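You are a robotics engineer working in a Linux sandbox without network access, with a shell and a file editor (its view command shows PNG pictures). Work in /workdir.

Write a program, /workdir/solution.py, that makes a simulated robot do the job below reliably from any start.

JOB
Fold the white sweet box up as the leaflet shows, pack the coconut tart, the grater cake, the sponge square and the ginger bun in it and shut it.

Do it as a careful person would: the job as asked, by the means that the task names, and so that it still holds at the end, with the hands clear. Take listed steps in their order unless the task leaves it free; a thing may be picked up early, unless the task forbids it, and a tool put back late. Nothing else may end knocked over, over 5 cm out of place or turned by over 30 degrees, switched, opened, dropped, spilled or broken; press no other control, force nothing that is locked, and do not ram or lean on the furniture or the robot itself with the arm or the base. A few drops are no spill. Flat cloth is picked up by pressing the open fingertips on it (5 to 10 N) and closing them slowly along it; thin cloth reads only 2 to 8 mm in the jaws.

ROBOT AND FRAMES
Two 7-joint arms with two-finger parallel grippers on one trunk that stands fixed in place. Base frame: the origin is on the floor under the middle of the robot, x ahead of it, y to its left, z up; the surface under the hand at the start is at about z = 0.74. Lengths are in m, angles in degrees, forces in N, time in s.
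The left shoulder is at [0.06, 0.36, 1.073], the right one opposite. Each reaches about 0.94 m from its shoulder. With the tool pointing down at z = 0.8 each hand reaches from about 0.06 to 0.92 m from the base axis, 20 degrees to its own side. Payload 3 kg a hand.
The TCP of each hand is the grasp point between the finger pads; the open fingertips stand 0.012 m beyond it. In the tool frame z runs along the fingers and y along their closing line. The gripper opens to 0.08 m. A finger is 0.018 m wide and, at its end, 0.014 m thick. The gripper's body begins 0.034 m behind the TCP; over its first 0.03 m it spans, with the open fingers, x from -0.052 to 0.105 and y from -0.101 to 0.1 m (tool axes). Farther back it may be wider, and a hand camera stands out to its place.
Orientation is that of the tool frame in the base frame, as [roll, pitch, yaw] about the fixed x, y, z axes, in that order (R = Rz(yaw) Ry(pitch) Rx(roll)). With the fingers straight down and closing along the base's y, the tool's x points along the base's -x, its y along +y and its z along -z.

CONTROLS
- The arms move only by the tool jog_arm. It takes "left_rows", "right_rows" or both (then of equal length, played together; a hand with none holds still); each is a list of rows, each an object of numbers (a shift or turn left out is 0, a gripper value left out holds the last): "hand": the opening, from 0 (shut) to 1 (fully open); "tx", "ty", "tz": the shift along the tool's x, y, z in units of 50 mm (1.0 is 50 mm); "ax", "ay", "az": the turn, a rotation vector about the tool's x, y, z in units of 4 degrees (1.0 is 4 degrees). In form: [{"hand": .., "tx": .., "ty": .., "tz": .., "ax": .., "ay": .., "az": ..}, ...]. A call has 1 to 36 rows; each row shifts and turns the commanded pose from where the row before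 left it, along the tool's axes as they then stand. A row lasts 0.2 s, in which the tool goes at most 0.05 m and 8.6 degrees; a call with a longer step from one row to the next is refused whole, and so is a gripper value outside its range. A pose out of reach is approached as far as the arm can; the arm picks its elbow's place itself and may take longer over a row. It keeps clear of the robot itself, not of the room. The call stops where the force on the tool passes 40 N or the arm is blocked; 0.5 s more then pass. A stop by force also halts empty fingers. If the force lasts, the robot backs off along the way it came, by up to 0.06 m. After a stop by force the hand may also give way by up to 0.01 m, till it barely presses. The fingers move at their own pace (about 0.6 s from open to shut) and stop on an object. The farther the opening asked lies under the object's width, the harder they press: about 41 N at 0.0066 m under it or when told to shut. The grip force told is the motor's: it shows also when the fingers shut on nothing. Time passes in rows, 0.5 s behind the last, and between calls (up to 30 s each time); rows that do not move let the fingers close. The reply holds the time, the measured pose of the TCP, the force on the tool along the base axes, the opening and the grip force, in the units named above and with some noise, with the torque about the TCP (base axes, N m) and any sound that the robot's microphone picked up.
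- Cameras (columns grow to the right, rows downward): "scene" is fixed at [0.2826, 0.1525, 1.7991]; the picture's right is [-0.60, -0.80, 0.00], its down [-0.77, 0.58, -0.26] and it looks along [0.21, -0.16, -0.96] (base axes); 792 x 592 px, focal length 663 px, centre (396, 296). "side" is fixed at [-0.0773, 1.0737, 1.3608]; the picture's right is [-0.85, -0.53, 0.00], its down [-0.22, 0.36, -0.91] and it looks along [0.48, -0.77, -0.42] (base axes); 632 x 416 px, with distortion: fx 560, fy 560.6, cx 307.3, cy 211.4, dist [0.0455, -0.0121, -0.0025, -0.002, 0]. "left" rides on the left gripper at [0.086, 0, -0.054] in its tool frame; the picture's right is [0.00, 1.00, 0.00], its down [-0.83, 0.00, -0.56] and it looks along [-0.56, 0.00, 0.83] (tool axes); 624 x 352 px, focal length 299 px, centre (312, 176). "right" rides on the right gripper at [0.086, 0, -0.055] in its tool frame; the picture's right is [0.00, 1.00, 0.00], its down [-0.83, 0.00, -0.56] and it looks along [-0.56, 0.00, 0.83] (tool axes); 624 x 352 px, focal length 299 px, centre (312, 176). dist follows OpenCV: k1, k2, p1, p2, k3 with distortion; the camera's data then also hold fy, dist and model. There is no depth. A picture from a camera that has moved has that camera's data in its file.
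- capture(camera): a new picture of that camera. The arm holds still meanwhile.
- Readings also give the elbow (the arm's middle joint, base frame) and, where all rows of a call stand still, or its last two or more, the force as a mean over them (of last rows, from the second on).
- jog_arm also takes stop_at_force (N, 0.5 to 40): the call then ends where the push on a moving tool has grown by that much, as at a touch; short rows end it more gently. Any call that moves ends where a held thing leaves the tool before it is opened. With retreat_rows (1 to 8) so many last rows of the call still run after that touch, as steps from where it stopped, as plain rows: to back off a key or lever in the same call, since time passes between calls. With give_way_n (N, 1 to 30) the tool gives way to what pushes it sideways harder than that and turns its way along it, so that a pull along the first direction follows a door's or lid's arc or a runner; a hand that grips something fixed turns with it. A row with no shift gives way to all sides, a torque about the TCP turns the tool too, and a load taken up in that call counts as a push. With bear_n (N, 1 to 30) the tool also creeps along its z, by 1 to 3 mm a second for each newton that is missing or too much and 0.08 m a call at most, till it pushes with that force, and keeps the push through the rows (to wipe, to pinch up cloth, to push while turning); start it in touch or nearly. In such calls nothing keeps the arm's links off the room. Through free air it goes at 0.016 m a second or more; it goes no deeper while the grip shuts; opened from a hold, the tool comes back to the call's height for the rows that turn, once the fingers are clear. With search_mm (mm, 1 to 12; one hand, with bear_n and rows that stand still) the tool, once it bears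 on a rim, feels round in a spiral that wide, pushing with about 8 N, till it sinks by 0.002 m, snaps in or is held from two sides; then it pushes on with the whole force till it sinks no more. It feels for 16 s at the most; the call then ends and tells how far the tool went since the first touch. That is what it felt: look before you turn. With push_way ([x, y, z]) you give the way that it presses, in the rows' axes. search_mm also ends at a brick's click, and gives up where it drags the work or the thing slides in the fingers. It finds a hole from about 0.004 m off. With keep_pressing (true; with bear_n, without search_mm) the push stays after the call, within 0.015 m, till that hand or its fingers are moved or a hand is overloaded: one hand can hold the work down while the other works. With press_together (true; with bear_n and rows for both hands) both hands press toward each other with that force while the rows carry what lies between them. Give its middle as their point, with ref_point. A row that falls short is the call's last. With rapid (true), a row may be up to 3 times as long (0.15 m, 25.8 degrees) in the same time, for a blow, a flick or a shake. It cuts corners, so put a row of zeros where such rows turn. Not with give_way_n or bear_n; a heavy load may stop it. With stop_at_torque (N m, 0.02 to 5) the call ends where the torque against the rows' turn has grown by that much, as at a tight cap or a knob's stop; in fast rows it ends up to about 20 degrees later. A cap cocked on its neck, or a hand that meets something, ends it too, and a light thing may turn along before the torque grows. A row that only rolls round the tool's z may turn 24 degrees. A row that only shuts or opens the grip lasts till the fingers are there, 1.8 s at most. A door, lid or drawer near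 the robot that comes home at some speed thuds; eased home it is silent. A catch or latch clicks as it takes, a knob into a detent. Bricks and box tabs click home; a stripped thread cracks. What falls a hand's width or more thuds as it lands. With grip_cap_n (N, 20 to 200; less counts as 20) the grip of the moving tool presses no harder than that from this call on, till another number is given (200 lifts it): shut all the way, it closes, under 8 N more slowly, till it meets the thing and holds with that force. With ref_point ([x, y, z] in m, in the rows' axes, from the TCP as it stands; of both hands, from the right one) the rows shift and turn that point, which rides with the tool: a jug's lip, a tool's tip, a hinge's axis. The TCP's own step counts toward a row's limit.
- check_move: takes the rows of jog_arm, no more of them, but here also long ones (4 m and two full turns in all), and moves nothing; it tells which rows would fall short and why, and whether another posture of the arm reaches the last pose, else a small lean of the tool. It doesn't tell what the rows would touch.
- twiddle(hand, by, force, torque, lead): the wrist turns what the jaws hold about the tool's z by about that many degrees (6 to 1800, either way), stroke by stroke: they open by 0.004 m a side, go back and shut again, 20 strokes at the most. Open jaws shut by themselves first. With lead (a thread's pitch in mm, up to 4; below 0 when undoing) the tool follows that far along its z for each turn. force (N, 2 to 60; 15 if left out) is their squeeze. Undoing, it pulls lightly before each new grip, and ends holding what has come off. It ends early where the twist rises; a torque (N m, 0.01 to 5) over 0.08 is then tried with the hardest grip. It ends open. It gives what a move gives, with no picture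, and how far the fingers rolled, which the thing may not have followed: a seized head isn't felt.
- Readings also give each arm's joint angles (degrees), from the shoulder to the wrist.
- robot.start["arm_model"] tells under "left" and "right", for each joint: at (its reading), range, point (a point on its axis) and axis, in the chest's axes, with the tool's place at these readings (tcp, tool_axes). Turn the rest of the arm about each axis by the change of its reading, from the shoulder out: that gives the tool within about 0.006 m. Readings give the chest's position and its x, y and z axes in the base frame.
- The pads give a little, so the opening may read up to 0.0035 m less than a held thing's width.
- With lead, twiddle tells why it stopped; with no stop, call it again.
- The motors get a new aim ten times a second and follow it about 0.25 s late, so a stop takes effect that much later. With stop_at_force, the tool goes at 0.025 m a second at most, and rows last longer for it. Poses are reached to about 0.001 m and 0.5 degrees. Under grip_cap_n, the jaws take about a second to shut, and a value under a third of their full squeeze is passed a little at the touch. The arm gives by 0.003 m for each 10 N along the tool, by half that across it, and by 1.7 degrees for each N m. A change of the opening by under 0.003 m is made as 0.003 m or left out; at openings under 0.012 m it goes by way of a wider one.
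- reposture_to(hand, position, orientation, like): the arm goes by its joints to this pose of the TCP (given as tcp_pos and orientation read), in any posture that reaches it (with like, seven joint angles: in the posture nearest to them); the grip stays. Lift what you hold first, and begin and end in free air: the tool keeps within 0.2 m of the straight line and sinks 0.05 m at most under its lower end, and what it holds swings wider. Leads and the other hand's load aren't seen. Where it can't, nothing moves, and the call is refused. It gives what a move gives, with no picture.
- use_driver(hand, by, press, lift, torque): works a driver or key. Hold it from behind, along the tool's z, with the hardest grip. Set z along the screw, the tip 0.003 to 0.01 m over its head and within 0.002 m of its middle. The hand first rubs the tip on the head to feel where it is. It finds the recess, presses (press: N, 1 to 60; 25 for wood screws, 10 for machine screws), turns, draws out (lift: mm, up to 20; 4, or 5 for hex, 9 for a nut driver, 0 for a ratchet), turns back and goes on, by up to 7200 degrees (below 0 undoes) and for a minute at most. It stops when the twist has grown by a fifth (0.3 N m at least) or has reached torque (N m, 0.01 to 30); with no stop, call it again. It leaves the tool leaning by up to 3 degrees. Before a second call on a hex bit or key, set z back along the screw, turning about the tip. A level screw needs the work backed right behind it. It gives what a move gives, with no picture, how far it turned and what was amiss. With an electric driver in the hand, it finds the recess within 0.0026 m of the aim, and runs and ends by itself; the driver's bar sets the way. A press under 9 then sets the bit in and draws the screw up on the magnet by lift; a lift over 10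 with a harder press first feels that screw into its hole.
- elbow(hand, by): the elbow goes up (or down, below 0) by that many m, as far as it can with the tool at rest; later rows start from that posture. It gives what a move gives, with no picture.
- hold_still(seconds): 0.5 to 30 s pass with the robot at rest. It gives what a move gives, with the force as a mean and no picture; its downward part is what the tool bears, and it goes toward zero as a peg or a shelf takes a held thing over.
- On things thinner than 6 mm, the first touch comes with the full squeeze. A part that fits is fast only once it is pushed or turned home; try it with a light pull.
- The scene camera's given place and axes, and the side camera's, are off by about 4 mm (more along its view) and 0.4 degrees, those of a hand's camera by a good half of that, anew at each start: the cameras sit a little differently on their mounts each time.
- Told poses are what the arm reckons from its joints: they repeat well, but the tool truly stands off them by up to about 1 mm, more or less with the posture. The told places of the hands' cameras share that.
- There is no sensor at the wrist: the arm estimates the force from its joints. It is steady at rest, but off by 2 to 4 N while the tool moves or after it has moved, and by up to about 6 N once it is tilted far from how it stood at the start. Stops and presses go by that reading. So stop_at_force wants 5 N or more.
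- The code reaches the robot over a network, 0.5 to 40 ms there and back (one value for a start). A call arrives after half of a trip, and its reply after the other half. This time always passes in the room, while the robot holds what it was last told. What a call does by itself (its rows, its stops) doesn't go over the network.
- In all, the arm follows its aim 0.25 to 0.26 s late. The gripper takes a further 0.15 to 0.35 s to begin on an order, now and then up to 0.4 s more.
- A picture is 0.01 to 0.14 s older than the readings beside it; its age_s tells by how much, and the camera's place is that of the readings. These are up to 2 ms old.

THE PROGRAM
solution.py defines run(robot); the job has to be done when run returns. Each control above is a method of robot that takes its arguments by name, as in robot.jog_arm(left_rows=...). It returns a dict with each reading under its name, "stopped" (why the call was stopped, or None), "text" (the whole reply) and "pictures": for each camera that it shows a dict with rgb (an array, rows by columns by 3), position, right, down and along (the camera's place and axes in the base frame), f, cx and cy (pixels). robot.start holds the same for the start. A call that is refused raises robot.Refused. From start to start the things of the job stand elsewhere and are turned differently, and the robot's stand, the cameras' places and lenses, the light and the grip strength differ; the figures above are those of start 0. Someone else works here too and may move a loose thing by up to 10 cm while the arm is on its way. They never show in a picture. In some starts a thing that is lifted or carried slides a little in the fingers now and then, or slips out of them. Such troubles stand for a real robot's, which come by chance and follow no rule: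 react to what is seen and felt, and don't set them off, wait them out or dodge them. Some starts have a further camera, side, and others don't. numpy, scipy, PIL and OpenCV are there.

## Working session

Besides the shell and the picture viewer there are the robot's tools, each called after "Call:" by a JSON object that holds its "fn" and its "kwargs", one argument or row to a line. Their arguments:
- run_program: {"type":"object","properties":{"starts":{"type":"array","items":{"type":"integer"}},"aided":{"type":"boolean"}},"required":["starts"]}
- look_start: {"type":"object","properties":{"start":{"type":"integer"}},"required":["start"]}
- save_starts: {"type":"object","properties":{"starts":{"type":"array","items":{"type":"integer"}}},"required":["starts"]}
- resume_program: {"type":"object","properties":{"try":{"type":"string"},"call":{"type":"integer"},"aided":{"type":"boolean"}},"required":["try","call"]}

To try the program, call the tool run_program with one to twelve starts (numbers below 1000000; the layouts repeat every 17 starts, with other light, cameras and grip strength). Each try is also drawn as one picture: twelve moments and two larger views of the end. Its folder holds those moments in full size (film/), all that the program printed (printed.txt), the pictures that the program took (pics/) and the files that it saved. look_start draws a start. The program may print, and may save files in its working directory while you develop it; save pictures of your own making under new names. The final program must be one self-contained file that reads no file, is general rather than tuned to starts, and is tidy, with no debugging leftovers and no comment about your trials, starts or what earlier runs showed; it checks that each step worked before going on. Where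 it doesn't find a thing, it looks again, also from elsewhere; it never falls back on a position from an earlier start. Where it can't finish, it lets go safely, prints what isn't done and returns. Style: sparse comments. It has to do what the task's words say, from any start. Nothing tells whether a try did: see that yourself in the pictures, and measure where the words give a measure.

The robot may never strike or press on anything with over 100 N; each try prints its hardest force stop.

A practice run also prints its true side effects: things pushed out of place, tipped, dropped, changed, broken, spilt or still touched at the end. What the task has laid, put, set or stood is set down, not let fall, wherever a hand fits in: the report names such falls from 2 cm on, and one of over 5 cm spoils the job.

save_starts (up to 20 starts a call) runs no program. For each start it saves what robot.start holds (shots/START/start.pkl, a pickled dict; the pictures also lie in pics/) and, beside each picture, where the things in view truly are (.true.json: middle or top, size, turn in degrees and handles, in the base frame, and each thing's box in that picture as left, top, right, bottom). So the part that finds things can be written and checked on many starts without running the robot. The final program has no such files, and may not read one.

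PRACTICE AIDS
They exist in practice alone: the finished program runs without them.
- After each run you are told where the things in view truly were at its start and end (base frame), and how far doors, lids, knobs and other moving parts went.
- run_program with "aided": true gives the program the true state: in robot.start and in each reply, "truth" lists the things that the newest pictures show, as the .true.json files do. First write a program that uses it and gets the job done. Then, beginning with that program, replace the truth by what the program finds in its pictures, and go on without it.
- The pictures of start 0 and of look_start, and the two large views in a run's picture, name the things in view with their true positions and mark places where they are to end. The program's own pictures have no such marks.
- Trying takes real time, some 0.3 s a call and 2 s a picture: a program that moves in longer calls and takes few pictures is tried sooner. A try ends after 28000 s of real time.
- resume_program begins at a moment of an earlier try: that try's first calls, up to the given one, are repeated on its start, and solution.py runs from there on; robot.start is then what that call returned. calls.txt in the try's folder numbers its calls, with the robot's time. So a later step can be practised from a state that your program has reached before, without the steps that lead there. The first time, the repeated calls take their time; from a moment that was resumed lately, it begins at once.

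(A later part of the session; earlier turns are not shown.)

```bash
cd /workdir; for k in 103 106 105 71 75; do echo "#### $k"; awk '/== raise_front/{f=1} f' runs/160_start$k/log.txt | head -32 | sed -E 's/ (LS|RS|LB|RB|LW|RW|LID|FL|BW)\??=[-0-9.]+//g' | cut -c1-200; done
```

```text
#### 103
312 == raise_front t=501
312 plan r 0 room 44
315 look rl d0 sh0.88 [463. 270.   4.] err[ 0.  -0.9  0.1]  0.3s
318 table r[   0. -156.   15.] e[ 0.3 -0.1  3.1] w74.2/0 RF=60 LF=60 box[0.  0.9 2. ] 0 t0
324 prelude r[   0. -155.   16.] e[ 0.   0.1 -0.2] w74.0/0 RF=60 LF=60 box[0.1 1.9 2. ] 0 t0
339 stroke r[   1. -127.   62.] e[ 0.8 -2.9  0.4] w74.9/2 RF=60 FW=4 WT=36 IW=15 LF=60 box[1.2 2.9 1. ] 0 t0
343 look rl d1 sh0.89 [463. 271.   4.] err[-1.  -1.8 -0. ] WT=14(14)~2.3 0.6s
346 table r[   0. -157.   15.] e[ 0.4 -0.9  1.9] w74.0/0 RF=60 FW=0.4 WT=14 IW=-0.6 LF=60 box[1.1 1.7 2. ] 0 t0
352 prelude r[   1. -155.   17.] e[0.6 0.  0.6] w74.0/0 RF=60 WT=16 IW=0.8 LF=60 box[1.1 1.7 2. ] 0 t0
367 stroke r[   0. -111.   62.] e[ 0.5 -1.8  0.4] w74.5/1 RF=60 FW=11 WT=53 IW=12 LF=60 box[1.1 1.7 1. ] 0 t0
371 look rl d0 sh0.89 [463. 271.   4.] err[-1.  -1.5 -0.1] WT=28(26)~2.3 0.6s
375 shut r[  -0. -176.   34.] e[-0.4  1.   4.4] w8.6/27 RF=60 WT=28 IW=6 LF=60 box[1.1 1.4 2. ] 0 t0
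377 flip r[  -0. -157.   54.] e[-0.3 -1.4  1.4] w2.3/27 RF=60 FW=2.7 WT=53 IW=11 LF=60 box[1.1 1.4 1. ] 0 t0
379 led r[  -0. -117.   55.] e[-0.2 -0.3  3.3] w2.3/27 RF=60 WT=100 IW=9 LF=60 box[1.  0.4 1. ] 0 t0
380 led r[  -0. -156.   53.] e[-0.5 -0.   1.2] w2.2/27 RF=60 WT=64 IW=3.0 LF=60 box[1.  0.4 2. ] 0 t0
382 led r[   0. -100.   93.] e[ 0.4 -4.8  0.8] w3.2/27 RF=60 FW=16 WT=95 IW=3.7 LF=61 box[ 1.1  1.4 13. ] 0 t7
383 led r[   0. -136.   82.] e[ 0.3 -0.9  1.2] w2.3/27 RF=60 FW=9 WT=72 IW=1.6 LF=60 box[1.1 1.4 8. ] 0 t4
389 look slr d1 sh0.97 [464. 273.   4.] err[-0.4  0.6  0.1] FW=4(4)~1.6 WT=51(55)~4.0 IW=6(1) 1.1s
389 plan r 0 room 53
392 look rl d1 sh0.92 [464. 273.   4.] err[-0.2  1.   0.3]  0.3s
395 roll r[  -0. -172.   83.] e[-0.3 -0.6  0.6] w52.1/0 RF=60 FW=9 WT=80 IW=4 LF=60 box[ 0.1 -1.   5. ] -0 t2
396 roll r[  -0. -142.   90.] e[-0.5 -0.   1. ] w51.8/0 RF=60 FW=13 WT=101 IW=7 LF=60 box[ 0.2  0.  10. ] -0 t5
397 roll r[  -0. -117.   85.] e[-0.2  0.1  0.5] w52.3/0 RF=60 FW=9 WT=58 LF=60 box[ 0.1 -1.   2. ] -0 t0
398 roll r[ -0. -99.  73.] e[-0.3  0.3 -0.2] w52.3/0 RF=60 FW=9 WT=58 LF=60 box[ 0.1 -1.   2. ] -0 t0
399 roll r[ -0. -82.  63.] e[-0.4  0.3  0.6] w46.3/0 RF=60 FW=9 WT=58 LF=60 box[ 0.1 -1.   2. ] -0 t0
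400 roll r[ -0. -79.  59.] e[-0.3 -0.   0.1] w38.3/0 RF=60 FW=9 WT=58 LF=60 box[ 0.1 -1.   2. ] -0 t0
401 roll r[ -0. -78.  55.] e[-0.3  0.2 -0.2] w31.3/0 RF=60 FW=9 WT=58 LF=60 box[ 0.1 -1.   2. ] -0 t0
402 roll r[ -1. -76.  48.] e[-0.8  0.3  0.1] w31.3/0 RF=60 FW=9 WT=58 LF=60 box[ 0.1 -1.   2. ] -0 t0
403 roll r[ -0. -75.  40.] e[-0.3 -0.2  0.2] w31.3/0 RF=60 FW=9 WT=58 LF=60 box[ 0.1 -1.   2. ] -0 t0
404 hooked r[ -0. -74.  29.] e[-0.3 -0.4  0.4] w31.3/0 RF=60 FW=9 WT=58 LF=60 box[ 0.1 -1.   2. ] -0 t0
409 pinched r[ -0. -84.  28.] e[-0.2 -0.   0. ] w0.0/20 RF=60 FW=9 WT=58 LF=60 box[ 0.1 -1.   2. ] -0 t0
413 light r[ -1. -84.  24.] e[-0.6 -0.1  0.1] w8.0/0 RF=60 FW=7 WT=58 LF=60 box[ 0.1 -1.   2. ] -0 t0
#### 106
286 == raise_front t=407
286 plan r 0 room 13
289 look rl d0 sh0.83 [561. 200.   4.] err[ 0.2 -0.3  0.2]  0.3s
292 table r[   0. -156.   14.] e[ 0.3 -0.5  2.6] w74.3/1 LF=60 RF=60 box[-0.2  0.3  2. ] -0 t0
298 prelude r[   0. -154.   17.] e[0.4 0.2 0.4] w74.0/0 LF=60 FW=0.7 RF=60 box[-0.1  1.3  2. ] -0 t0
313 stroke r[   2. -129.   62.] e[ 1.6 -2.9  0.9] w75.2/3 LF=60 FW=6 WT=36 IW=14 RF=60 box[-0.   2.3  1. ] -0 t0
317 look rl d1 sh0.88 [561. 201.   4.] err[ 0.3 -0.9  0.1] WT=17(16)~2.3 0.6s
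321 shut r[   1. -179.   25.] e[ 0.6 -2.3  3.9] w14.1/21 LF=60 WT=18 IW=5 RF=60 box[0.8 0.8 1. ] -0 t0
323 flip r[   0. -154.   55.] e[ 0.4 -1.7  1. ] w2.3/21 LF=60 FW=1.7 WT=57 IW=13 RF=60 box[-0.2  0.9  1. ] -0 t0
325 led r[   0. -118.   54.] e[ 0.3 -1.4  2.6] w2.4/21 LF=60 WT=101 IW=9 RF=60 box[-0.2  0.9  1. ] -0 t0
326 led r[  -0. -156.   53.] e[-0.2 -0.2  1.3] w2.4/21 LF=60 WT=66 IW=2.3 RF=60 box[-0.2  0.9  1. ] -0 t0
328 led r[  1. -99.  92.] e[ 0.7 -4.1 -0.2] w3.7/21 LF=60 FW=15 WT=98 IW=3.3 RF=60 box[ 0.9  1.8 14. ] -0 t8
329 led r[   0. -136.   80.] e[ 0.4 -1.5  0.4] w2.6/22 LF=60 FW=6 WT=75 IW=2.0 RF=60 box[-0.2  0.9  8. ] -0 t4
335 look slr d0 sh0.97 [562. 201.   4.] err[-0.4 -0.7  0.2] FW=1(0)~2.0 WT=53(56)~4.2(88) 1.2s
335 plan r 0 room 53
338 look rl d1 sh0.86 [562. 202.   4.] err[-0.2 -0.2  0.2] IW=6(1)(88) 0.3s
341 roll r[  -0. -171.   82.] e[-0.3  0.5 -0.3] w51.6/0 LF=60 WT=56 IW=1.3 RF=60 box[ 0.1 -0.8  2. ] -0 t0
342 roll r[   0. -142.   89.] e[ 0.2  0.2 -0.3] w51.6/0 LF=60 WT=56 IW=1.3 RF=60 box[ 0.1 -0.8  2. ] -0 t0
343 roll r[  -0. -117.   84.] e[-0.3 -0.  -0.2] w51.6/0 LF=60 WT=56 IW=1.2 RF=60 box[ 0.1 -0.8  2. ] -0 t0
344 roll r[   0. -100.   74.] e[ 0.3 -0.3 -0.2] w51.6/0 LF=60 WT=56 IW=1.2 RF=60 box[ 0.1 -0.8  2. ] -0 t0
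345 roll r[  0. -82.  62.] e[ 0.4  0.5 -0.4] w45.6/0 LF=60 WT=56 IW=1.2 RF=60 box[ 0.1 -0.8  1. ] -0 t0
346 roll r[ -0. -80.  58.] e[ 0.  -0.3 -0.7] w37.6/0 LF=60 WT=56 IW=1.2 RF=60 box[ 0.1 -0.8  2. ] -0 t0
347 roll r[  0. -78.  54.] e[ 0.2 -0.4 -0.8] w30.6/0 LF=60 WT=56 IW=1.2 RF=60 box[ 0.1 -0.8  2. ] -0 t0
348 roll r[ -0. -77.  47.] e[-0.1 -0.6 -0.5] w30.6/0 LF=60 WT=56 IW=1.2 RF=60 box[ 0.1 -0.8  2. ] -0 t0
349 roll r[  0. -75.  40.] e[ 0.2  0.2 -0.5] w30.6/0 LF=60 WT=56 IW=1.2 RF=60 box[ 0.1 -0.8  2. ] -0 t0
350 hooked r[ -0. -75.  29.] e[-0.1 -0.7 -0.3] w30.6/0 LF=60 WT=56 IW=1.2 RF=60 box[ 0.1 -0.8  1. ] -0 t0
355 pinched r[  1. -84.  27.] e[ 0.7 -0.  -0.6] w0.0/17 LF=60 WT=56 IW=1.2 RF=60 box[-0.9 -0.7  2. ] -0 t0
359 light r[  1. -84.  24.] e[ 0.6 -0.1 -0.5] w8.0/0 LF=60 WT=56 IW=1.2 RF=60 box[-0.9 -0.7  2. ] -0 t0
363 palm r[  0. -84.  15.] e[ 0.4 -0.2  1.8] w8.0/0 LF=60 WT=56 IW=1.2 RF=60 box[-0.9 -0.7  2. ] -0 t0
367 light r[  0. -83.  24.] e[ 0.3  0.  -0.5] w8.1/0 LF=60 WT=56 IW=1.2 RF=60 box[-0.9 -0.7  2. ] -0 t0
371 palm r[  0. -84.  15.] e[ 0.1 -0.1  2.2] w8.2/0 LF=60 WT=56 IW=1.2 RF=60 box[-0.9 -0.7  2. ] -0 t0
375 light r[  0. -83.  23.] e[ 0.3  0.2 -0.7] w6.3/0 LF=60 WT=56 IW=1.2 RF=60 box[-0.9 -0.7  2. ] -0 t0
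#### 105
251 == raise_front t=352
251 plan r 0 room 46
254 look rl d0 sh0.86 [495. 209.  -7.] err[-0.1 -0.9  0.2]  0.3s
257 table r[  -0. -156.   14.] e[-0.2 -0.2  2.4] w73.7/0 RF=60 LF=60 box[0.  0.9 1. ] -0 t0
263 prelude r[  -0. -155.   16.] e[-0.1 -0.1  0.2] w73.7/0 RF=60 LF=60 box[-0.1  1.9  1. ] -0 t0
278 stroke r[   1. -127.   61.] e[ 0.6 -2.8  0.3] w74.5/2 RF=60 FW=2.9 WT=41 IW=14 LF=60 box[-0.2  2.9  1. ] -0 t0
282 look rl d1 sh0.90 [495. 210.  -6.] err[ 0.4 -1.7  0.2] WT=20(18)~2.3 0.6s
286 shut r[  -0. -178.   27.] e[-0.2 -0.1  3.2] w12.2/23 RF=60 WT=21 IW=6 LF=60 box[-0.6  1.7  1. ] 0 t0
288 flip r[   0. -156.   53.] e[-0.  -1.3  0.4] w2.3/23 RF=60 FW=3.0 WT=51 IW=14 LF=60 box[0.4 1.8 1. ] 0 t0
290 led r[   1. -118.   53.] e[ 0.1 -0.6  1.7] w2.3/23 RF=60 WT=101 IW=8 LF=60 box[0.4 1.8 1. ] 0 t0
291 led r[  -1. -155.   52.] e[-0.3 -0.   0.1] w2.3/23 RF=60 FW=0.4 WT=65 IW=2.1 LF=60 box[-0.5  0.7  1. ] -1 t0
293 led r[  1. -99.  91.] e[ 0.3 -3.5 -0.3] w3.8/23 RF=61 FW=17 WT=96 IW=3.1 LF=61 box[ 0.4  1.8 13. ] 0 t8
294 led r[   0. -136.   79.] e[ 0.9 -1.7 -0.7] w2.3/23 RF=60 FW=11 WT=71 IW=1.3 LF=60 box[0.4 1.8 7. ] -1 t4
300 look slr d1 sh0.97 [496. 210.  -7.] err[ 0.2 -0.8  0. ] FW=7(5)~1.9 WT=51(56)~4.2 1.3s
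300 plan r 0 room 53
303 look rl d1 sh0.92 [496. 211.  -6.] err[ 0.3 -0.1  0.4] WT=51(56) IW=5(1) 0.3s
306 roll r[  -0. -172.   82.] e[-0.5 -0.  -0.1] w52.4/0 RF=60 FW=5 WT=56 IW=1.3 LF=60 box[-0.3  0.1  1. ] -1 t0
307 roll r[  -0. -142.   89.] e[-0.4  0.2 -0.3] w52.4/0 RF=60 FW=5 WT=56 IW=1.3 LF=60 box[-0.3  0.1  2. ] -1 t0
308 roll r[  -0. -117.   85.] e[-0.6 -0.1  0.6] w52.4/0 RF=60 FW=5 WT=56 IW=1.3 LF=60 box[-0.3  0.1  1. ] -1 t0
309 roll r[  0. -99.  73.] e[ 0.3  0.1 -0.3] w52.4/0 RF=60 FW=5 WT=56 IW=1.3 LF=60 box[-0.3  0.1  2. ] -1 t0
310 roll r[ -0. -82.  62.] e[-0.3  0.5 -0.3] w46.4/0 RF=60 FW=5 WT=56 IW=1.3 LF=60 box[-0.3  0.1  1. ] -1 t0
311 roll r[  0. -80.  59.] e[ 0.1 -0.5 -0.1] w38.4/0 RF=60 FW=5 WT=56 IW=1.3 LF=60 box[-0.3  0.1  1. ] -1 t0
312 roll r[  0. -78.  55.] e[ 0.1 -0.   0.1] w31.5/0 RF=60 FW=5 WT=56 IW=1.3 LF=60 box[-0.3  0.1  1. ] -1 t0
313 roll r[  0. -77.  48.] e[ 0.2 -0.  -0.2] w31.5/0 RF=60 FW=5 WT=56 IW=1.3 LF=60 box[-0.3  0.1  1. ] -1 t0
314 roll r[  1. -76.  40.] e[ 0.6 -0.4 -0.3] w31.5/0 RF=60 FW=5 WT=56 IW=1.3 LF=60 box[-0.3  0.1  1. ] -1 t0
315 hooked r[  1. -74.  29.] e[ 0.7 -0.4 -0.5] w31.5/0 RF=60 FW=5 WT=56 IW=1.3 LF=60 box[-0.3  0.1  1. ] -1 t0
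320 pinched r[  1. -83.  27.] e[ 0.5  0.4 -0.6] w0.0/15 RF=60 FW=5 WT=56 IW=1.3 LF=60 box[-1.4  1.   2. ] -1 t0
324 light r[  1. -83.  24.] e[ 0.5  0.3 -0.3] w8.0/0 RF=60 FW=5 WT=56 IW=1.3 LF=60 box[-1.4  1.   2. ] -1 t0
328 palm r[  0. -83.  15.] e[0.4 0.1 1.9] w8.4/0 RF=60 FW=0.8 WT=56 IW=1.3 LF=60 box[-1.4  1.   2. ] -1 t0
332 light r[  0. -83.  24.] e[ 0.3  0.1 -0.3] w8.0/0 RF=60 FW=2.5 WT=56 IW=1.3 LF=60 box[-1.2 -1.   2. ] -1 t0
336 palm r[  0. -84.  15.] e[ 0.3 -0.1  1.9] w8.4/1 RF=60 FW=1.3 WT=55 IW=1.3 LF=60 box[-1.2 -1.   2. ] -1 t0
340 light r[  0. -84.  24.] e[ 0.2 -0.1 -0.2] w6.5/0 RF=60 FW=2.5 WT=55 IW=1.3 LF=60 box[-1. -3.  2.] -1 t0
#### 71
250 == raise_front t=352
250 plan r 0 room 47
253 look rl d0 sh0.84 [497. 206.  -7.] err[-0.6 -1.3  0.1]  0.3s
256 table r[   0. -156.   14.] e[ 0.5 -0.3  2.2] w74.0/1 RF=60 LF=60 box[0.4 1.4 2. ] -0 t0
262 prelude r[   0. -155.   15.] e[ 0.1 -0.3 -0.3] w73.6/0 RF=60 LF=60 box[0.3 2.4 2. ] -0 t0
277 stroke r[   0. -121.   61.] e[0.  0.3 0.1] w73.6/0 RF=60 WT=17 IW=0.8 LF=60 box[0.2 3.4 2. ] -0 t0
281 look rl d2 sh0.89 [498. 207.  -6.] err[-0.2 -1.9  0.4] WT=18(17)~2.3 0.6s
285 shut r[   0. -178.   25.] e[ 0.3 -0.8  4.4] w13.9/30 RF=60 WT=16 IW=8 LF=60 box[-0.   1.9  2. ] 0 t0
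287 flip r[   0. -153.   54.] e[ 0.2 -1.3  0.4] w2.2/30 FW=1.9 RF=60 WT=52 IW=18 LF=60 box[-0.   1.9  1. ] -1 t0
289 led r[   1. -117.   54.] e[ 0.8 -0.9  2.3] w2.3/30 RF=60 WT=97 IW=12 LF=60 box[-0.   1.9  1. ] -1 t0
290 led r[   0. -156.   52.] e[0.1 0.1 0.4] w2.2/30 RF=60 WT=61 IW=7 LF=60 box[-0.   1.9  1. ] -1 t0
292 led r[  1. -98.  91.] e[ 1.2 -2.5 -0.8] w2.9/30 FW=32 RF=64 WT=78 IW=6 LF=64 box[-0.   1.9  8. ] 0 t4
293 led r[   0. -135.   80.] e[ 0.4 -0.4 -0. ] w2.2/30 FW=21 RF=60 WT=59 IW=5 LF=60 box[-0.   1.9  4. ] -1 t1
299 look slr d0 sh0.96 [498. 207.  -7.] err[-0.1 -1.9  0.2] FW=14(13)~2.1 WT=54(54)~4.4 1.2s
299 plan r 0 room 53
302 look rl d1 sh0.90 [498. 208.  -6.] err[ 0.2 -1.2  0.3]  0.3s
305 roll r[   0. -172.   82.] e[ 0.4 -0.3 -0.1] w52.0/0 FW=18 RF=60 WT=67 IW=7 LF=60 box[-0.3  1.2  2. ] -1 t1
306 roll r[   0. -143.   90.] e[ 0.1 -0.6  0.4] w52.0/0 FW=26 RF=61 WT=85 IW=10 LF=61 box[-0.3  1.2  6. ] -1 t3
307 roll r[   0. -118.   85.] e[ 0.3 -0.8  0.7] w51.8/0 FW=44 RF=81 WT=90 IW=11 LF=81 box[-0.3  1.2  5. ] -1 t2
308 roll r[  0. -99.  76.] e[0.2 0.2 1.8] w51.8/0 FW=64 RF=104 WT=86 IW=11 LF=104 box[-0.3  1.2  1. ] -1 t0
309 roll r[  0. -83.  64.] e[ 0.1 -0.2  1.8] w45.7/0 FW=76 RF=112 WT=84 IW=11 LF=112 box[-0.3  1.2  1. ] -1 t0
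310 roll r[  0. -79.  61.] e[0.2 0.1 2.3] w38.7/2 FW=81 RF=113 WT=83 IW=11 LF=112 box[-0.3  1.2  1. ] -1 t0
311 roll r[  0. -77.  60.] e[0.2 0.6 4.4] w31.9/2 FW=88 RF=113 WT=81 IW=10 LF=113 box[-0.3  1.2  1. ] -1 t0
312 roll r[  0. -76.  50.] e[0.3 1.1 2.4] w31.0/0 FW=90 RF=90 WT=97 IW=16 LF=90 box[-0.3  1.2  1. ] -1 t0
313 roll r[  1. -73.  44.] e[0.6 1.7 3.3] w31.1/1 FW=90 RF=90 WT=98 IW=31 LF=90 box[-0.3  1.2  1. ] -1 t0
314 hooked r[ -0. -72.  31.] e[-0.2  1.5  2.2] w31.3/1 FW=90 RF=90 WT=98 IW=48 LF=90 box[-0.3  1.2  1. ] -1 t0
319 pinched r[ -0. -83.  29.] e[-0.1  0.1  0.9] w16.0/23 FW=90 RF=90 WT=76 IW=92 LF=90 box[ 0.2 -3.8  1. ] -1 t0
323 pinched r[  0. -83.  24.] e[0.3 0.5 1.4] w9.2/30 FW=90 RF=90 WT=72 IW=108 LF=90 box[-0.2  0.2  2. ] -1 t0
327 light r[  0. -83.  23.] e[ 0.1  0.3 -1.2] w9.2/12 FW=90 RF=90 WT=69 IW=111 LF=90 box[-0.2  0.2  2. ] -1 t0
330 jog_arm TEXT ['heard: click, click'] STOP None
331 palm r[  0. -82.  20.] e[0.4 1.  6.5] w9.4/12 FW=90 RF=90 WT=81 IW=100 LF=90 box[-0.3  1.2  2. ] -1 t0
333 top r[  0. -82.  18.] e[0.3 1.9 5.9] w14.2/0 FW=90 RF=90 WT=83 IW=96 LF=90 box[-0.3  1.2  1. ] -1 t0
#### 75
274 == raise_front t=370
274 plan r 0 room 44
277 look rl d0 sh0.83 [561. 199.   3.] err[-0.9 -0.8  0.1]  0.3s
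280 table r[  -0. -156.   14.] e[-0.4 -0.2  2.3] w74.2/2 RF=60 LF=60 box[0.9 0.7 2. ] -0 t0
286 prelude r[  -0. -155.   16.] e[-0.3  0.1 -0.1] w73.9/0 RF=60 FW=0.5 LF=60 box[-0.1  1.8  2. ] -0 t0
301 stroke r[   0. -127.   61.] e[ 0.5 -2.1  0.4] w74.8/2 RF=60 FW=6 WT=37 IW=14 LF=60 box[1.  2.7 1. ] -0 t0
305 look rl d1 sh0.88 [561. 200.   3.] err[-0.5 -1.8 -0. ] WT=18(17)~2.3 0.5s
309 shut r[   0. -177.   25.] e[-0.  -0.   4.1] w13.3/30 RF=60 WT=17 IW=7 LF=60 box[0.6 1.7 2. ] -0 t0
311 flip r[  -0. -154.   54.] e[-0.2 -1.   0.9] w2.3/30 RF=60 FW=2.0 WT=49 IW=19 LF=60 box[0.6 1.7 1. ] -0 t0
313 led r[  -0. -118.   54.] e[-0.1 -0.7  3. ] w2.3/30 RF=60 WT=93 IW=16 LF=60 box[0.6 1.7 1. ] -0 t0
314 led r[  -0. -155.   52.] e[-0.6  0.4 -0. ] w2.3/30 RF=60 WT=60 IW=8 LF=60 box[0.6 1.7 2. ] -0 t0
316 led r[  0. -99.  91.] e[ 0.6 -3.1 -0.6] w2.9/30 RF=62 FW=26 WT=82 IW=8 LF=62 box[0.6 1.7 9. ] -0 t5
317 led r[   0. -134.   81.] e[-0.1  0.3  0.2] w2.3/30 RF=60 FW=18 WT=61 IW=6 LF=60 box[0.6 1.7 5. ] -0 t2
323 look slr d1 sh0.94 [562. 201.   3.] err[-0.4 -0.7 -0.2] FW=9(10)~2.3 WT=54(52)~4.5 1.2s
323 plan r 0 room 53
326 look rl d0 sh0.89 [562. 202.   3.] err[-0.4 -0.5 -0.1]  0.3s
329 roll r[  -0. -172.   82.] e[-0.2 -0.3  0.1] w52.2/0 RF=60 FW=15 WT=68 IW=9 LF=60 box[0.4 0.4 3. ] -0 t1
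330 roll r[  -0. -143.   90.] e[-0.2 -0.7  1.1] w51.9/0 RF=60 FW=22 WT=87 IW=12 LF=60 box[0.4 0.4 7. ] -0 t4
331 roll r[  -0. -118.   85.] e[-0.1 -1.3  0.8] w51.9/0 RF=82 FW=40 WT=93 IW=14 LF=82 box[0.4 0.4 6. ] -0 t3
332 roll r[ -0. -99.  74.] e[-0.4  0.1  0.6] w52.5/0 RF=60 FW=21 WT=71 IW=9 LF=60 box[0.4 0.4 1. ] -0 t0
333 roll r[  0. -84.  66.] e[-0.  -1.5  3.5] w46.7/1 RF=75 FW=22 WT=102 IW=14 LF=75 box[0.4 0.4 1. ] -0 t0
334 roll r[  0. -81.  62.] e[ 0.2 -1.4  3.3] w38.0/2 RF=92 FW=28 WT=110 IW=14 LF=91 box[0.4 0.4 1. ] -0 t0
335 roll r[  1. -82.  62.] e[ 0.8 -4.   6.4] w32.2/3 RF=96 FW=29 WT=111 IW=12 LF=96 box[0.4 0.4 1. ] -0 t0
336 roll r[  1. -81.  60.] e[ 1.3 -3.7 12.3] w30.7/4 RF=98 FW=29 WT=113 IW=11 LF=98 box[1.5 1.4 1. ] -0 t0
337 eased r[ -0. -85.  61.] e[-0.1 -0.3  1. ] w29.3/0 RF=84 FW=24 WT=112 IW=12 LF=84 box[1.5 1.4 1. ] -0 t0
338 roll r[  1. -81.  59.] e[ 0.7 -4.6 11.4] w30.7/6 RF=88 FW=26 WT=114 IW=11 LF=88 box[1.5 1.4 1. ] 1 t0
339 eased r[ -1. -86.  61.] e[-0.7 -0.7  0.8] w29.3/1 RF=83 FW=24 WT=111 IW=11 LF=83 box[1.5 1.4 1. ] 1 t0
340 roll r[  0. -81.  59.] e[ 0.4 -4.3 11.5] w30.7/5 RF=88 FW=26 WT=114 IW=11 LF=88 box[2.5 1.3 1. ] 1 t0
341 eased r[ -0. -85.  61.] e[-0.5 -0.6  1. ] w29.3/0 RF=83 FW=24 WT=112 IW=11 LF=83 box[2.5 1.3 1. ] 1 t0
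342 jog_arm TEXT [] STOP stopped in row 3 (right hand): the force on the tool passed its limit at 40 N (the readings are from after the stop); the commanded pose is now the measured one
342 TROUBLE stopped in row 3 (right hand): the force on the tool passed its limit at 40 N (the readings are from after the stop); the commanded pose is now the measured one
342 halt l[  2. 131.  17.] e[2.9 3.8 6.5] w70.2/0 r[  1. -82.  61.] e[0. 0. 0.] w29.3/1 RF=81 FW=22 WT=111 IW=11 LF=81 box[2.7 6.3 2. ] 1 t0
```

```bash
cd /workdir; diff src_v3/d_steps.py src/d_steps.py | head -300
```

```text
17c17,20
< def raised(pose, z=80):
---
> LOW_CARRY = 58
> 
> 
> def raised(pose, z=LOW_CARRY):
129c132
< def end_pose(roll, front, top):
---
> def end_pose(roll, front, top, inner=0):
131c134,139
<     return moved(riding('inner', {'front': front, 'top': top}, astride(0, -177, -90, roll + 90)), dz=1)
---
>     angles = {'front': front, 'top': top, 'inner': inner}
>     return moved(riding('inner', angles, astride(0, -177, -90, roll + 90)), dz=1)
> 
> 
> # the angles of the front, top and inner creases that the held strip is led through
> FLIPPED, TOP_SET, WALL_SET, EASED = V(0, 68, 0), V(0, 145, -38), V(54, 58, 0), V(30, 54, 0)
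135c143,144
<     return {r: from_above(c.pad(0, -5), c.pad(0, 7), c.bite(25, 22, 11), end_pose(r, 0, 68), end_pose(r, 78, 32))
---
>     return {r: from_above(c.pad(0, -5), c.pad(0, 7), c.bite(25, 22, 11),
>                           *[end_pose(r, *angles) for angles in (FLIPPED, TOP_SET, WALL_SET)])
139,140c148,151
< # front wall's angle, bend of the strip beyond it, and how far along that strip the finger is
< ROLL_OVER = [(38, 32, 45), (50, 60, 45), (62, 80, 45), (74, 95, 44), (82, 108, 30), (86, 130, 30), (88, 155, 29)]
---
> # the front wall's angle and the bend of the strip beyond it, as the strip is pushed over
> ROLL_OVER = [(30, 60), (46, 72), (60, 84), (72, 94)]
> # the place (v, z) of the outer fingertip, the opening and the lean, as the strip is hooked down
> HOOK_DOWN = [(-102, 45, 46, 14), (-94, 42, 38, 17), (-89, 39, 31, 18), (-89, 33, 30, 12), (-89, 27, 30, 5)]
143,144c154,155
< def roll_pose(roll, front, bend, along):
<     """The inner finger pushes the strip over the top, then hooks it down."""
---
> def roll_pose(roll, front, bend):
>     """The back of the inner finger on the strip's end."""
146c157
<     _, v, z = spot_on('inner', {'front': front, 'top': top, 'inner': bend - top}, 0, -135.5 - along, 0)
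---
>     _, v, z = spot_on('inner', {'front': front, 'top': top, 'inner': bend - top}, 0, -180, 0)
150,152c161,168
< def roll_ways(front=38, bend=32):
<     return {r: from_above(moved(roll_pose(r, front, bend, 45), dv=-16), roll_pose(r, *ROLL_OVER[3]),
<                           front_wall(r, -83.5, 5), height=45) for r in ROLLS}
---
> def hook_pose(roll, v, z, width, lean):
>     """The outer finger holds the wall up while the inner one takes the strip down."""
>     return front_wall(roll, v, z, width / 2, lean)
> 
> 
> def roll_ways(front=25, bend=54):
>     return {r: from_above(moved(roll_pose(r, front, bend), dv=-16), roll_pose(r, *ROLL_OVER[-1]),
>                           hook_pose(r, *HOOK_DOWN[2]), front_wall(r, -83.5, 5), height=45) for r in ROLLS}
157c173
<     return {r: from_above(front_wall(r, -130, 33, 38, 10), front_wall(r, -90, 40, 38, 12),
---
>     return {r: from_above(hook_pose(r, -130, 33, 76, 10), hook_pose(r, -90, 40, 76, 12),
181,182c197
< def flap_ways(back=0, lid=0, bend=0):
<     tip = max(0, 30 - back - lid)
---
> def flap_ways(back=-3, lid=0, bend=0, tip=30):
255c270
<         """Bring a hand's camera to bear on a point of the work frame."""
---
>         """Bring a hand's camera to bear on a point of the work frame, with the fingers out of its way."""
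257c272,275
<         return self.start(self.choose(ways, hands))
---
>         hand = self.start(self.choose(ways, hands))
>         if self.width(hand) < 60:
>             self.grip(hand, 76)
>         return hand
312,313c330,332
<         self.go(hand, (p, R), step=6)
<         self.go(hand, (p + V(0, 0, height - 20), R))
---
>         for rise, step in ((0, 6), (height - 20, 40)):
>             with suppress(OutOfReach):
>                 self.go(hand, (p + V(0, 0, rise), R), step=step)
498d516
<         raise Trouble('there is no room to lift the side')
661c679
<         if self.angles['front'] < 25:
---
>         if sum(self.angles[name] for name in ('front', 'top', 'inner')) < 62:
692,696c710,715
<         self.go(hand, *[end_pose(roll, 78 * t, 68 - 36 * t) for t in span(0, 1, 0.085)], step=8, turn=5)
<         self.wait(3)
<         self.st('front up', hand)  #D
<         self.feel(hand)
<         self.go(hand, *[end_pose(roll, front, 32) for front in span(78, 46, 8)], step=10)
---
>         for a, b, pause in ((FLIPPED, TOP_SET, 3), (TOP_SET, FLIPPED, 0), (FLIPPED, WALL_SET, 3), (WALL_SET, EASED, 0)):
>             self.go(hand, *[end_pose(roll, *(a + (b - a) * t)) for t in span(0, 1, 0.085)], step=8, turn=5)
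>             if pause:
>                 self.wait(pause)
>             self.st('led', hand)  #D
>             self.feel(hand, slant=8)
698,699c717,718
<         for name, a in (('front', 38), ('top', 26), ('inner', 6), ('far side', 84), ('near side', 84),
<                         ('far front ear', 63), ('near front ear', 63)):
---
>         for name, a in (('front', 25), ('top', 50), ('inner', 5), ('far side', 80), ('near side', 80),
>                         ('far front ear', 61), ('near front ear', 61)):
701c720
<         self.check('front', 25, 70, hand, self.holder, loose=['top'])
---
>         self.check('top', 30, 100, *CAMERAS, loose=['front'])
703c722
<     def ease(self, hand, pose):
---
>     def ease(self, hand, pose, width=None):
706c725
<             self.go(hand, pose, step=6)
---
>             self.go(hand, pose, width=width, step=6, turn=4)
720c739
<             if sum(stage[:2]) > front + bend:
---
>             if sum(stage) > front + bend:
722c741,742
<         self.go(hand, front_wall(roll, -85, 31), width=36, step=6)
---
>         for v, z, width, lean in HOOK_DOWN:
>             self.ease(hand, hook_pose(roll, v, z, width, lean), width)
732c752
<             self.go(hand, front_wall(roll, -91, z, width / 2, lean), width=width, step=5)
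---
>             self.go(hand, hook_pose(roll, -91, z, width, lean), width=width, step=5)
741c761
<         for z in (16, 11, 10, 10):
---
>         for z in (16, 11, 10, 10, 10, 10, 10, 10):
792c812,813
<         hand, roll = self.begin(flap_ways(back, lid, bend))
---
>         back -= tip / 10
>         hand, roll = self.begin(flap_ways(back, lid, bend, tip))
795d815
<         back -= tip / 10
892c912
<         """The poses that take a sweet to its place in the box; a square one is gripped by the sides next to `grasp`."""
---
>         """The poses that take a sweet to its place, low but for a hop over the wall; `grasp` is squared to its sides."""
898c918,921
<         return [raised(here, 110), here, raised(here), raised(there), there]
---
>         outside = [p for p in np.linspace(there[0], here[0], 40) if np.abs(p[:2]).max() > 138]
>         gate = (outside[0], there[1]) if outside else here
>         hop = LOW_CARRY if self.in_box(point) else 80
>         return [raised(here, 110), here, raised(here), raised(gate), raised(gate, hop), raised(there, hop), there]
935c958
<         before = np.inf
---
>         before, laid = np.inf, False
939c962
<             if self.in_place(name):
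---
>             if laid and self.in_place(name):
949a973
>                     laid = True
955c979
<     def transfer(self, hand, name, grasp, lifted, over, place):
---
>     def transfer(self, hand, name, grasp, lifted, gate, hop, over, place):
962a987
>             self.go(hand, gate, step=30)
964,965c989,991
<             self.go(hand, over, step=30)
<             self.look(hand, 'scene')
---
>             if self.look(*CAMERAS) > 20:
>                 raise Trouble('the box has been moved')
>             self.go(hand, gate, hop, over, raised(over), step=22)
967c993
<             self.go(hand, over, moved(place, dz=8), step=18)
---
>             self.go(hand, moved(place, dz=8), step=18)
973c999
<                 self.go(hand, raised(self.pose(hand)), raised(home), home, step=15)
---
>                 self.go(hand, raised(self.pose(hand), 80), raised(home, 80), home, step=15)
```

```bash
cd /workdir; ls runs/157_start103 | grep -v "^v[0-9]\|^look\|^state" ; ls dev; for k in 63 56 102 103 105 106 108 109; do echo "#### $k"; awk '/== raise_front/{f=1} f' runs/157_start$k/log.txt | grep -E " (led|roll|front up|flip|look slr|pinched|hooked) " | head -19 | sed -E 's/ (LS|RS|LB|RB|LW|RW|LID|FL|BW)\??=[-0-9.]+//g' | cut -c1-150; done | head -90
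```

```text
calls.txt
film
film.png
log.txt
pics
printed.txt
solution.py
box.py
clear.py
col.py
core.py
crop.py
dbg.py
final_132.py
final_150.py
geo.py
kin.py
lay.py
lay2.py
lib1.py
lib2.py
maps.py
mont.py
off.py
old
rect.py
starts.py
steps.py
t20.py
t21.py
t22.py
t23.py
t24.py
t25.py
t26.py
t27.py
t28.py
t29.py
t30.py
t31.py
t32.py
t33.py
t34.py
t35.py
t36.py
t37.py
t38.py
t39.py
t40.py
t41.py
t42.py
t43.py
t44.py
t45.py
t46.py
t47.py
t48.py
t49.py
t50.py
t51.py
t52.py
t53.py
t54.py
t55.py
t56.py
#### 63
304 flip r[  -0. -154.   56.] e[-0.1 -1.7  1.5] w2.0/44 FW=5 WT=39 LF=60 RF=60 IW=27 box[0.3 1.4 1. ] 0 t0
306 led r[   0. -119.   53.] e[ 0.  -2.5  1.7] w2.2/44 WT=88 LF=60 RF=60 IW=21 box[0.3 1.4 1. ] 0 t0
307 led r[  -0. -155.   52.] e[-0.3  0.4  0.5] w2.0/44 FW=0.4 WT=57 LF=60 RF=60 IW=12 box[0.3 1.4 2. ] 0 t0
309 led r[ -0. -81. 101.] e[-0.  -1.5  0.3] w2.2/44 FW=70 WT=37 LF=82 RF=82 IW=5 box[0.3 1.4 3. ] 0 t1
310 led r[  -0. -122.   90.] e[-0.1  0.3  0.5] w2.0/44 FW=42 WT=40 LF=68 RF=68 IW=8 box[0.3 1.4 2. ] 0 t0
321 roll r[   0. -171.   86.] e[0.1 0.5 0.5] w52.1/0 FW=36 WT=42 LF=63 RF=63 IW=9 box[0.4 0.1 2. ] 0 t0
322 roll r[  -0. -142.   90.] e[-0.  -0.6  0. ] w51.8/0 FW=46 WT=60 LF=70 RF=70 IW=13 box[0.4 0.1 2. ] 0 t0
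323 roll r[  -0. -117.   85.] e[-0.2 -0.6  0.9] w51.8/0 FW=59 WT=69 LF=79 RF=79 IW=16 box[0.4 0.1 1. ] 0 t0
324 roll r[ -0. -99.  77.] e[-0.1  0.7  3.7] w52.1/0 FW=74 WT=69 LF=103 RF=103 IW=19 box[0.4 0.1 1. ] 0 t0
325 roll r[ -0. -83.  63.] e[-0.3 -0.4  1.2] w45.9/0 FW=87 WT=70 LF=121 RF=121 IW=18 box[0.4 0.1 1. ] 0 t0
326 roll r[ -0. -79.  62.] e[-0.2  0.6  2.8] w38.1/1 FW=87 WT=72 LF=121 RF=121 IW=18 box[0.4 0.1 1. ] 0 t0
327 roll r[  0. -78.  58.] e[0.  0.3 2.8] w31.4/2 FW=89 WT=78 LF=113 RF=90 IW=18 box[0.4 0.1 1. ] 0 t0
328 roll r[  0. -76.  50.] e[0.1 0.7 1.8] w31.1/0 FW=90 WT=95 LF=90 RF=90 IW=21 box[0.4 0.1 1. ] 0 t0
329 roll r[  0. -74.  43.] e[0.3 0.9 2.7] w30.2/10 FW=90 WT=98 LF=90 RF=90 IW=34 box[0.4 0.1 1. ] 0 t0
330 hooked r[  0. -74.  32.] e[0.2 0.4 2.6] w29.7/1 FW=90 WT=98 LF=90 RF=90 IW=49 box[0.4 0.1 1. ] 0 t0
335 pinched r[  0. -84.  29.] e[ 0.3 -0.2  1.3] w9.0/44 FW=90 WT=71 LF=90 RF=90 IW=109 box[0.4 0.1 2. ] -1 t0
443 look slr d1 sh0.97 [580. 197.   2.] err[-0.3  0.9 -0.2] WT=90(78) IW=90(102)~3.0(-0)~3.9 1.2s
465 look slr d1 sh0.98 [581. 196.   2.] err[-0.1 -0.5 -0.2] WT=90(78) IW=90(101)~0.9(20)~1.1 1.1s
522 look slr d1 sh0.99 [562. 121.  20.] err[ 0.9  0.9 -0.2] WT=90(78) IW=90(101) 0.2s
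#### 56
311 flip r[   1. -155.   54.] e[ 0.8 -1.9  0.8] w2.2/38 LF=60 FW=3.5 WT=43 IW=24 RF=60 box[0.3 1.2 1. ] 0 t0
313 led r[   1. -119.   53.] e[ 0.9 -2.6  2. ] w2.2/38 LF=60 WT=90 IW=19 RF=60 box[0.3 1.2 2. ] 0 t0
314 led r[   0. -156.   52.] e[ 0.6 -0.2  0.2] w2.2/38 LF=60 FW=0.7 WT=58 IW=10 RF=60 box[0.3 1.2 2. ] 0 t0
316 led r[  1. -82. 100.] e[ 0.4 -2.  -0.1] w2.2/38 LF=81 FW=68 WT=40 IW=4 RF=81 box[0.3 2.2 3. ] 0 t1
317 led r[   0. -122.   90.] e[ 0.5 -0.2  0.1] w2.2/38 LF=67 FW=42 WT=42 IW=7 RF=67 box[-0.7  1.2  2. ] 0 t0
328 roll r[  -0. -172.   85.] e[-0.1 -0.5 -0.4] w52.1/0 LF=62 FW=35 WT=43 IW=8 RF=62 box[0.6 0.8 2. ] 1 t0
329 roll r[   1. -141.   90.] e[ 0.4 -0.3 -0.7] w51.8/0 LF=69 FW=45 WT=63 IW=11 RF=68 box[0.6 0.8 2. ] 1 t0
330 roll r[   0. -117.   85.] e[ 0.4 -0.6  0.8] w51.8/0 LF=78 FW=59 WT=71 IW=13 RF=78 box[0.6 0.8 1. ] 1 t0
331 roll r[  1. -99.  78.] e[0.6 0.7 3.9] w52.1/0 LF=101 FW=74 WT=71 IW=16 RF=101 box[0.6 0.8 1. ] 1 t0
332 roll r[  0. -83.  64.] e[ 0.5 -0.3  1.5] w45.8/0 LF=115 FW=86 WT=72 IW=15 RF=116 box[0.6 0.8 1. ] 1 t0
333 roll r[  1. -79.  62.] e[0.6 0.4 2.9] w38.3/1 LF=114 FW=85 WT=74 IW=16 RF=115 box[0.6 0.8 1. ] 1 t0
334 roll r[  1. -78.  57.] e[ 0.6 -0.4  1.8] w31.6/1 LF=89 FW=87 WT=83 IW=17 RF=89 box[0.6 0.8 1. ] 1 t0
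335 roll r[  1. -77.  50.] e[0.9 0.2 1.9] w31.4/0 LF=90 FW=88 WT=96 IW=20 RF=90 box[0.6 0.8 1. ] 1 t0
336 roll r[  1. -74.  43.] e[0.7 1.3 2.8] w31.4/1 LF=90 FW=88 WT=98 IW=33 RF=90 box[0.6 0.8 1. ] 1 t0
337 hooked r[ -0. -73.  30.] e[-0.1  0.8  0.7] w29.2/2 LF=90 FW=89 WT=97 IW=52 RF=90 box[0.6 0.8 1. ] 1 t0
342 pinched r[  1. -84.  29.] e[ 0.8 -0.7  0.9] w9.0/38 LF=90 FW=90 WT=71 IW=110 RF=90 box[ 1.6 -0.2  2. ] -0 t0
436 look slr d1 sh0.97 [561. 203.   2.] err[ 0.   0.  -0.2] WT=90(82) IW=90(98)~3.9(-0)~5.0 1.2s
459 look slr d1 sh0.98 [562. 203.   2.] err[-0.1 -0.2 -0.3] WT=90(82) IW=90(97)~0.9(21)~1.1(60) 1.1s
625 look slr d1 sh0.99 [562. 121.  20.] err[ 0.   0.4 -0.1] WT=90(81)(43)~1.2(20)~1.4(88)(60) 1.1s
#### 102
300 flip r[   0. -157.   54.] e[ 0.4 -2.   1.3] w2.0/42 FW=3.3 WT=43 RF=60 LF=60 IW=20 box[0.7 1.2 1. ] -0 t0
302 led r[   1. -118.   54.] e[ 0.9 -1.3  2.8] w2.0/41 WT=93 RF=60 LF=60 IW=16 box[0.7 1.2 2. ] -0 t0
303 led r[  -0. -156.   53.] e[-0.2  0.1  0.4] w2.0/41 WT=59 RF=60 LF=60 IW=9 box[-0.2  1.   2. ] -0 t0
305 led r[  1. -82. 101.] e[ 1.  -2.7  1.1] w2.0/42 FW=65 WT=43 RF=80 LF=80 IW=3.6 box[0.6 2.2 3. ] -0 t1
306 led r[  -0. -123.   91.] e[-0.2 -1.2  0.6] w2.0/41 FW=38 WT=45 RF=64 LF=64 IW=6 box[-0.4  2.   3. ] -0 t1
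325 look slr d3 sh0.99 [559. 204.  -9.] err[-0.2 -0.9 -0.1] FW=35(34)~0.7 WT=41(46)~3.3 0.7s
337 roll r[  -0. -172.   86.] e[-0.2  0.3  0.4] w52.0/0 FW=34 WT=48 RF=60 LF=61 IW=6 box[0.5 0.7 1. ] 0 t0
338 roll r[   0. -141.   90.] e[ 0.1 -0.1  0.1] w52.0/0 FW=44 WT=66 RF=67 LF=68 IW=9 box[0.5 0.7 2. ] 0 t0
339 roll r[  -0. -117.   85.] e[ 0.  -0.6  0.8] w51.7/0 FW=58 WT=73 RF=78 LF=78 IW=11 box[0.5 0.7 1. ] 0 t0
340 roll r[  0. -98.  78.] e[0.2 1.5 4. ] w52.0/0 FW=73 WT=74 RF=101 LF=100 IW=14 box[0.5 0.7 1. ] 0 t0
341 roll r[ -0. -83.  64.] e[-0.3  0.1  1.6] w45.9/0 FW=85 WT=74 RF=116 LF=116 IW=12 box[0.5 0.7 1. ] 0 t0
342 roll r[ -0. -78.  62.] e[-0.3  1.1  3.4] w38.1/1 FW=86 WT=75 RF=115 LF=114 IW=13 box[0.5 0.7 1. ] 0 t0
343 roll r[ -0. -77.  60.] e[-0.4  1.2  5.1] w32.0/4 FW=89 WT=76 RF=116 LF=115 IW=13 box[0.5 0.7 1. ] 0 t0
344 roll r[  0. -76.  51.] e[0.1 0.9 3.1] w28.9/0 FW=90 WT=96 RF=90 LF=90 IW=17 box[0.5 0.7 1. ] 0 t0
345 roll r[  1. -74.  46.] e[0.6 1.4 5.5] w29.2/1 FW=90 WT=98 RF=90 LF=90 IW=28 box[0.5 0.7 1. ] 0 t0
346 hooked r[ -0. -73.  33.] e[-0.   1.3  3.9] w29.2/1 FW=90 WT=98 RF=90 LF=90 IW=47 box[0.5 0.7 1. ] 0 t0
351 pinched r[  1. -83.  30.] e[1.4 0.6 2.2] w16.3/35 FW=90 WT=77 RF=90 LF=90 IW=90 box[ 2.2 -3.   1. ] 0 t0
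355 pinched r[  0. -84.  23.] e[ 0.3 -0.4  0.1] w8.8/41 FW=90 WT=74 RF=90 LF=90 IW=107 box[ 1.7 -0.1  2. ] 0 t0
449 look slr d1 sh0.98 [561. 204.  -9.] err[-1.3  0.2 -0.3] WT=90(80) IW=90(100)~4.4(-0)~5.8 1.1s
#### 103
348 flip r[  -0. -155.   54.] e[-0.1 -0.7  0.4] w2.2/27 RF=60 FW=1.9 WT=52 IW=14 LF=60 box[0.6 1.4 1. ] 0 t0
350 led r[  -0. -117.   54.] e[-0.  -0.3  3.2] w2.3/28 RF=60 WT=100 IW=9 LF=60 box[0.6 1.4 1. ] 0 t0
351 led r[   0. -155.   53.] e[0.  0.4 0.4] w2.2/27 RF=60 WT=64 IW=3.0 LF=60 box[0.6 1.4 1. ] 0 t0
353 led r[  0. -81. 100.] e[ 0.3 -1.4  0. ] w2.6/27 RF=80 FW=64 WT=52 IW=-1.7 LF=80 box[1.6 1.3 3. ] 0 t1
354 led r[  -0. -121.   91.] e[-0.2  0.3  0.9] w2.2/26 RF=66 FW=39 WT=51 LF=66 box[1.6 1.3 2. ] 0 t1
365 roll r[  -0. -172.   85.] e[-0.2 -0.1 -0.6] w52.2/0 RF=61 FW=33 WT=53 LF=61 box[1.3 0.6 2. ] 0 t0
366 roll r[   0. -141.   91.] e[ 0.4 -0.1  0.5] w52.1/0 RF=67 FW=43 WT=72 IW=2.6 LF=67 box[1.3 0.6 2. ] 0 t1
367 roll r[   0. -118.   85.] e[ 0.1 -0.9  0.7] w52.0/0 RF=79 FW=57 WT=80 IW=4 LF=79 box[1.3 0.6 1. ] 0 t0
368 roll r[ -0. -99.  77.] e[0.  0.7 3.5] w52.1/0 RF=100 FW=72 WT=82 IW=7 LF=100 box[1.3 0.6 1. ] 0 t0
369 roll r[ -0. -82.  64.] e[-0.3  0.3  1.8] w46.0/0 RF=112 FW=84 WT=83 IW=6 LF=113 box[1.3 0.6 1. ] 0 t0
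370 roll r[ -0. -80.  61.] e[-0.3 -0.2  2.2] w38.2/1 RF=108 FW=83 WT=86 IW=7 LF=109 box[1.3 0.6 1. ] 0 t0
371 roll r[ -0. -79.  57.] e[-0.1 -1.   1.7] w32.0/3 RF=89 FW=84 WT=94 IW=7 LF=89 box[1.3 0.6 1. ] 0 t0
372 roll r[ -0. -77.  53.] e[-0.1 -0.4  4.7] w29.8/2 RF=89 FW=86 WT=93 IW=23 LF=89 box[1.3 0.6 1. ] 0 t0
373 roll r[  0. -74.  44.] e[0.4 1.  3.3] w29.6/2 RF=90 FW=88 WT=97 IW=37 LF=90 box[1.3 0.6 1. ] 0 t0
374 hooked r[ -0. -73.  31.] e[-0.3  1.1  1.5] w29.5/1 RF=90 FW=88 WT=97 IW=52 LF=90 box[1.3 0.6 1. ] 0 t0
379 pinched r[  1. -83.  29.] e[0.5 0.  1.2] w16.7/23 RF=90 FW=90 WT=77 IW=90 LF=90 box[ 2.  -5.5  2. ] 0 t0
383 pinched r[  0. -84.  23.] e[ 0.4 -0.  -0. ] w9.1/27 RF=90 FW=90 WT=72 IW=108 LF=90 box[ 2.2 -1.5  2. ] 0 t0
495 look slr d1 sh0.98 [513. 263.  14.] err[-0.  -0.6  0.3] WT=90(84) IW=90(97)~2.6(-0)~3.3 1.2s
517 look slr d1 sh0.98 [514. 265.  14.] err[-0.2  0.5  0.3] WT=90(83) IW=90(96)~1.0(20)~1.1(61) 1.1s
#### 105
289 flip r[   1. -156.   54.] e[ 0.6 -0.7  1.2] w2.3/23 RF=60 FW=3.8 WT=50 IW=13 LF=60 box[0.2 2.  1. ] -0 t0
291 led r[   1. -117.   53.] e[ 0.5 -0.1  2. ] w2.3/23 RF=60 WT=101 IW=8 LF=60 box[0.2 2.  1. ] -0 t0
292 led r[  -0. -155.   53.] e[0.1 0.3 0.9] w2.3/23 RF=60 FW=0.8 WT=65 IW=2.2 LF=60 box[-0.7  1.9  2. ] -0 t0
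294 led r[  2. -82. 102.] e[ 0.7 -1.9  1.6] w4.2/23 RF=72 FW=48 WT=71 IW=1.3 LF=72 box[0.1 3.  9. ] -0 t5
295 led r[   0. -122.   91.] e[ 0.8 -0.2  1.4] w2.3/24 RF=63 FW=36 WT=56 IW=-0.6 LF=63 box[-0.7  1.9  3. ] -0 t1
306 roll r[  -0. -172.   86.] e[-0.4 -0.2  0.6] w52.4/0 RF=60 FW=26 WT=63 IW=1.4 LF=60 box[-0.5  1.1  2. ] 0 t0
307 roll r[  -0. -142.   91.] e[-0.4 -0.4  0.3] w52.1/0 RF=62 FW=35 WT=80 IW=4 LF=62 box[-0.5  1.1  3. ] 0 t1
308 roll r[  -0. -118.   86.] e[-0.1 -1.1  1.2] w52.1/0 RF=77 FW=50 WT=86 IW=5 LF=77 box[-0.5  1.1  2. ] 0 t0
309 roll r[ -0. -99.  77.] e[-0.1  0.8  3.6] w52.1/0 RF=99 FW=66 WT=87 IW=7 LF=98 box[-0.5  1.1  1. ] 0 t0
```

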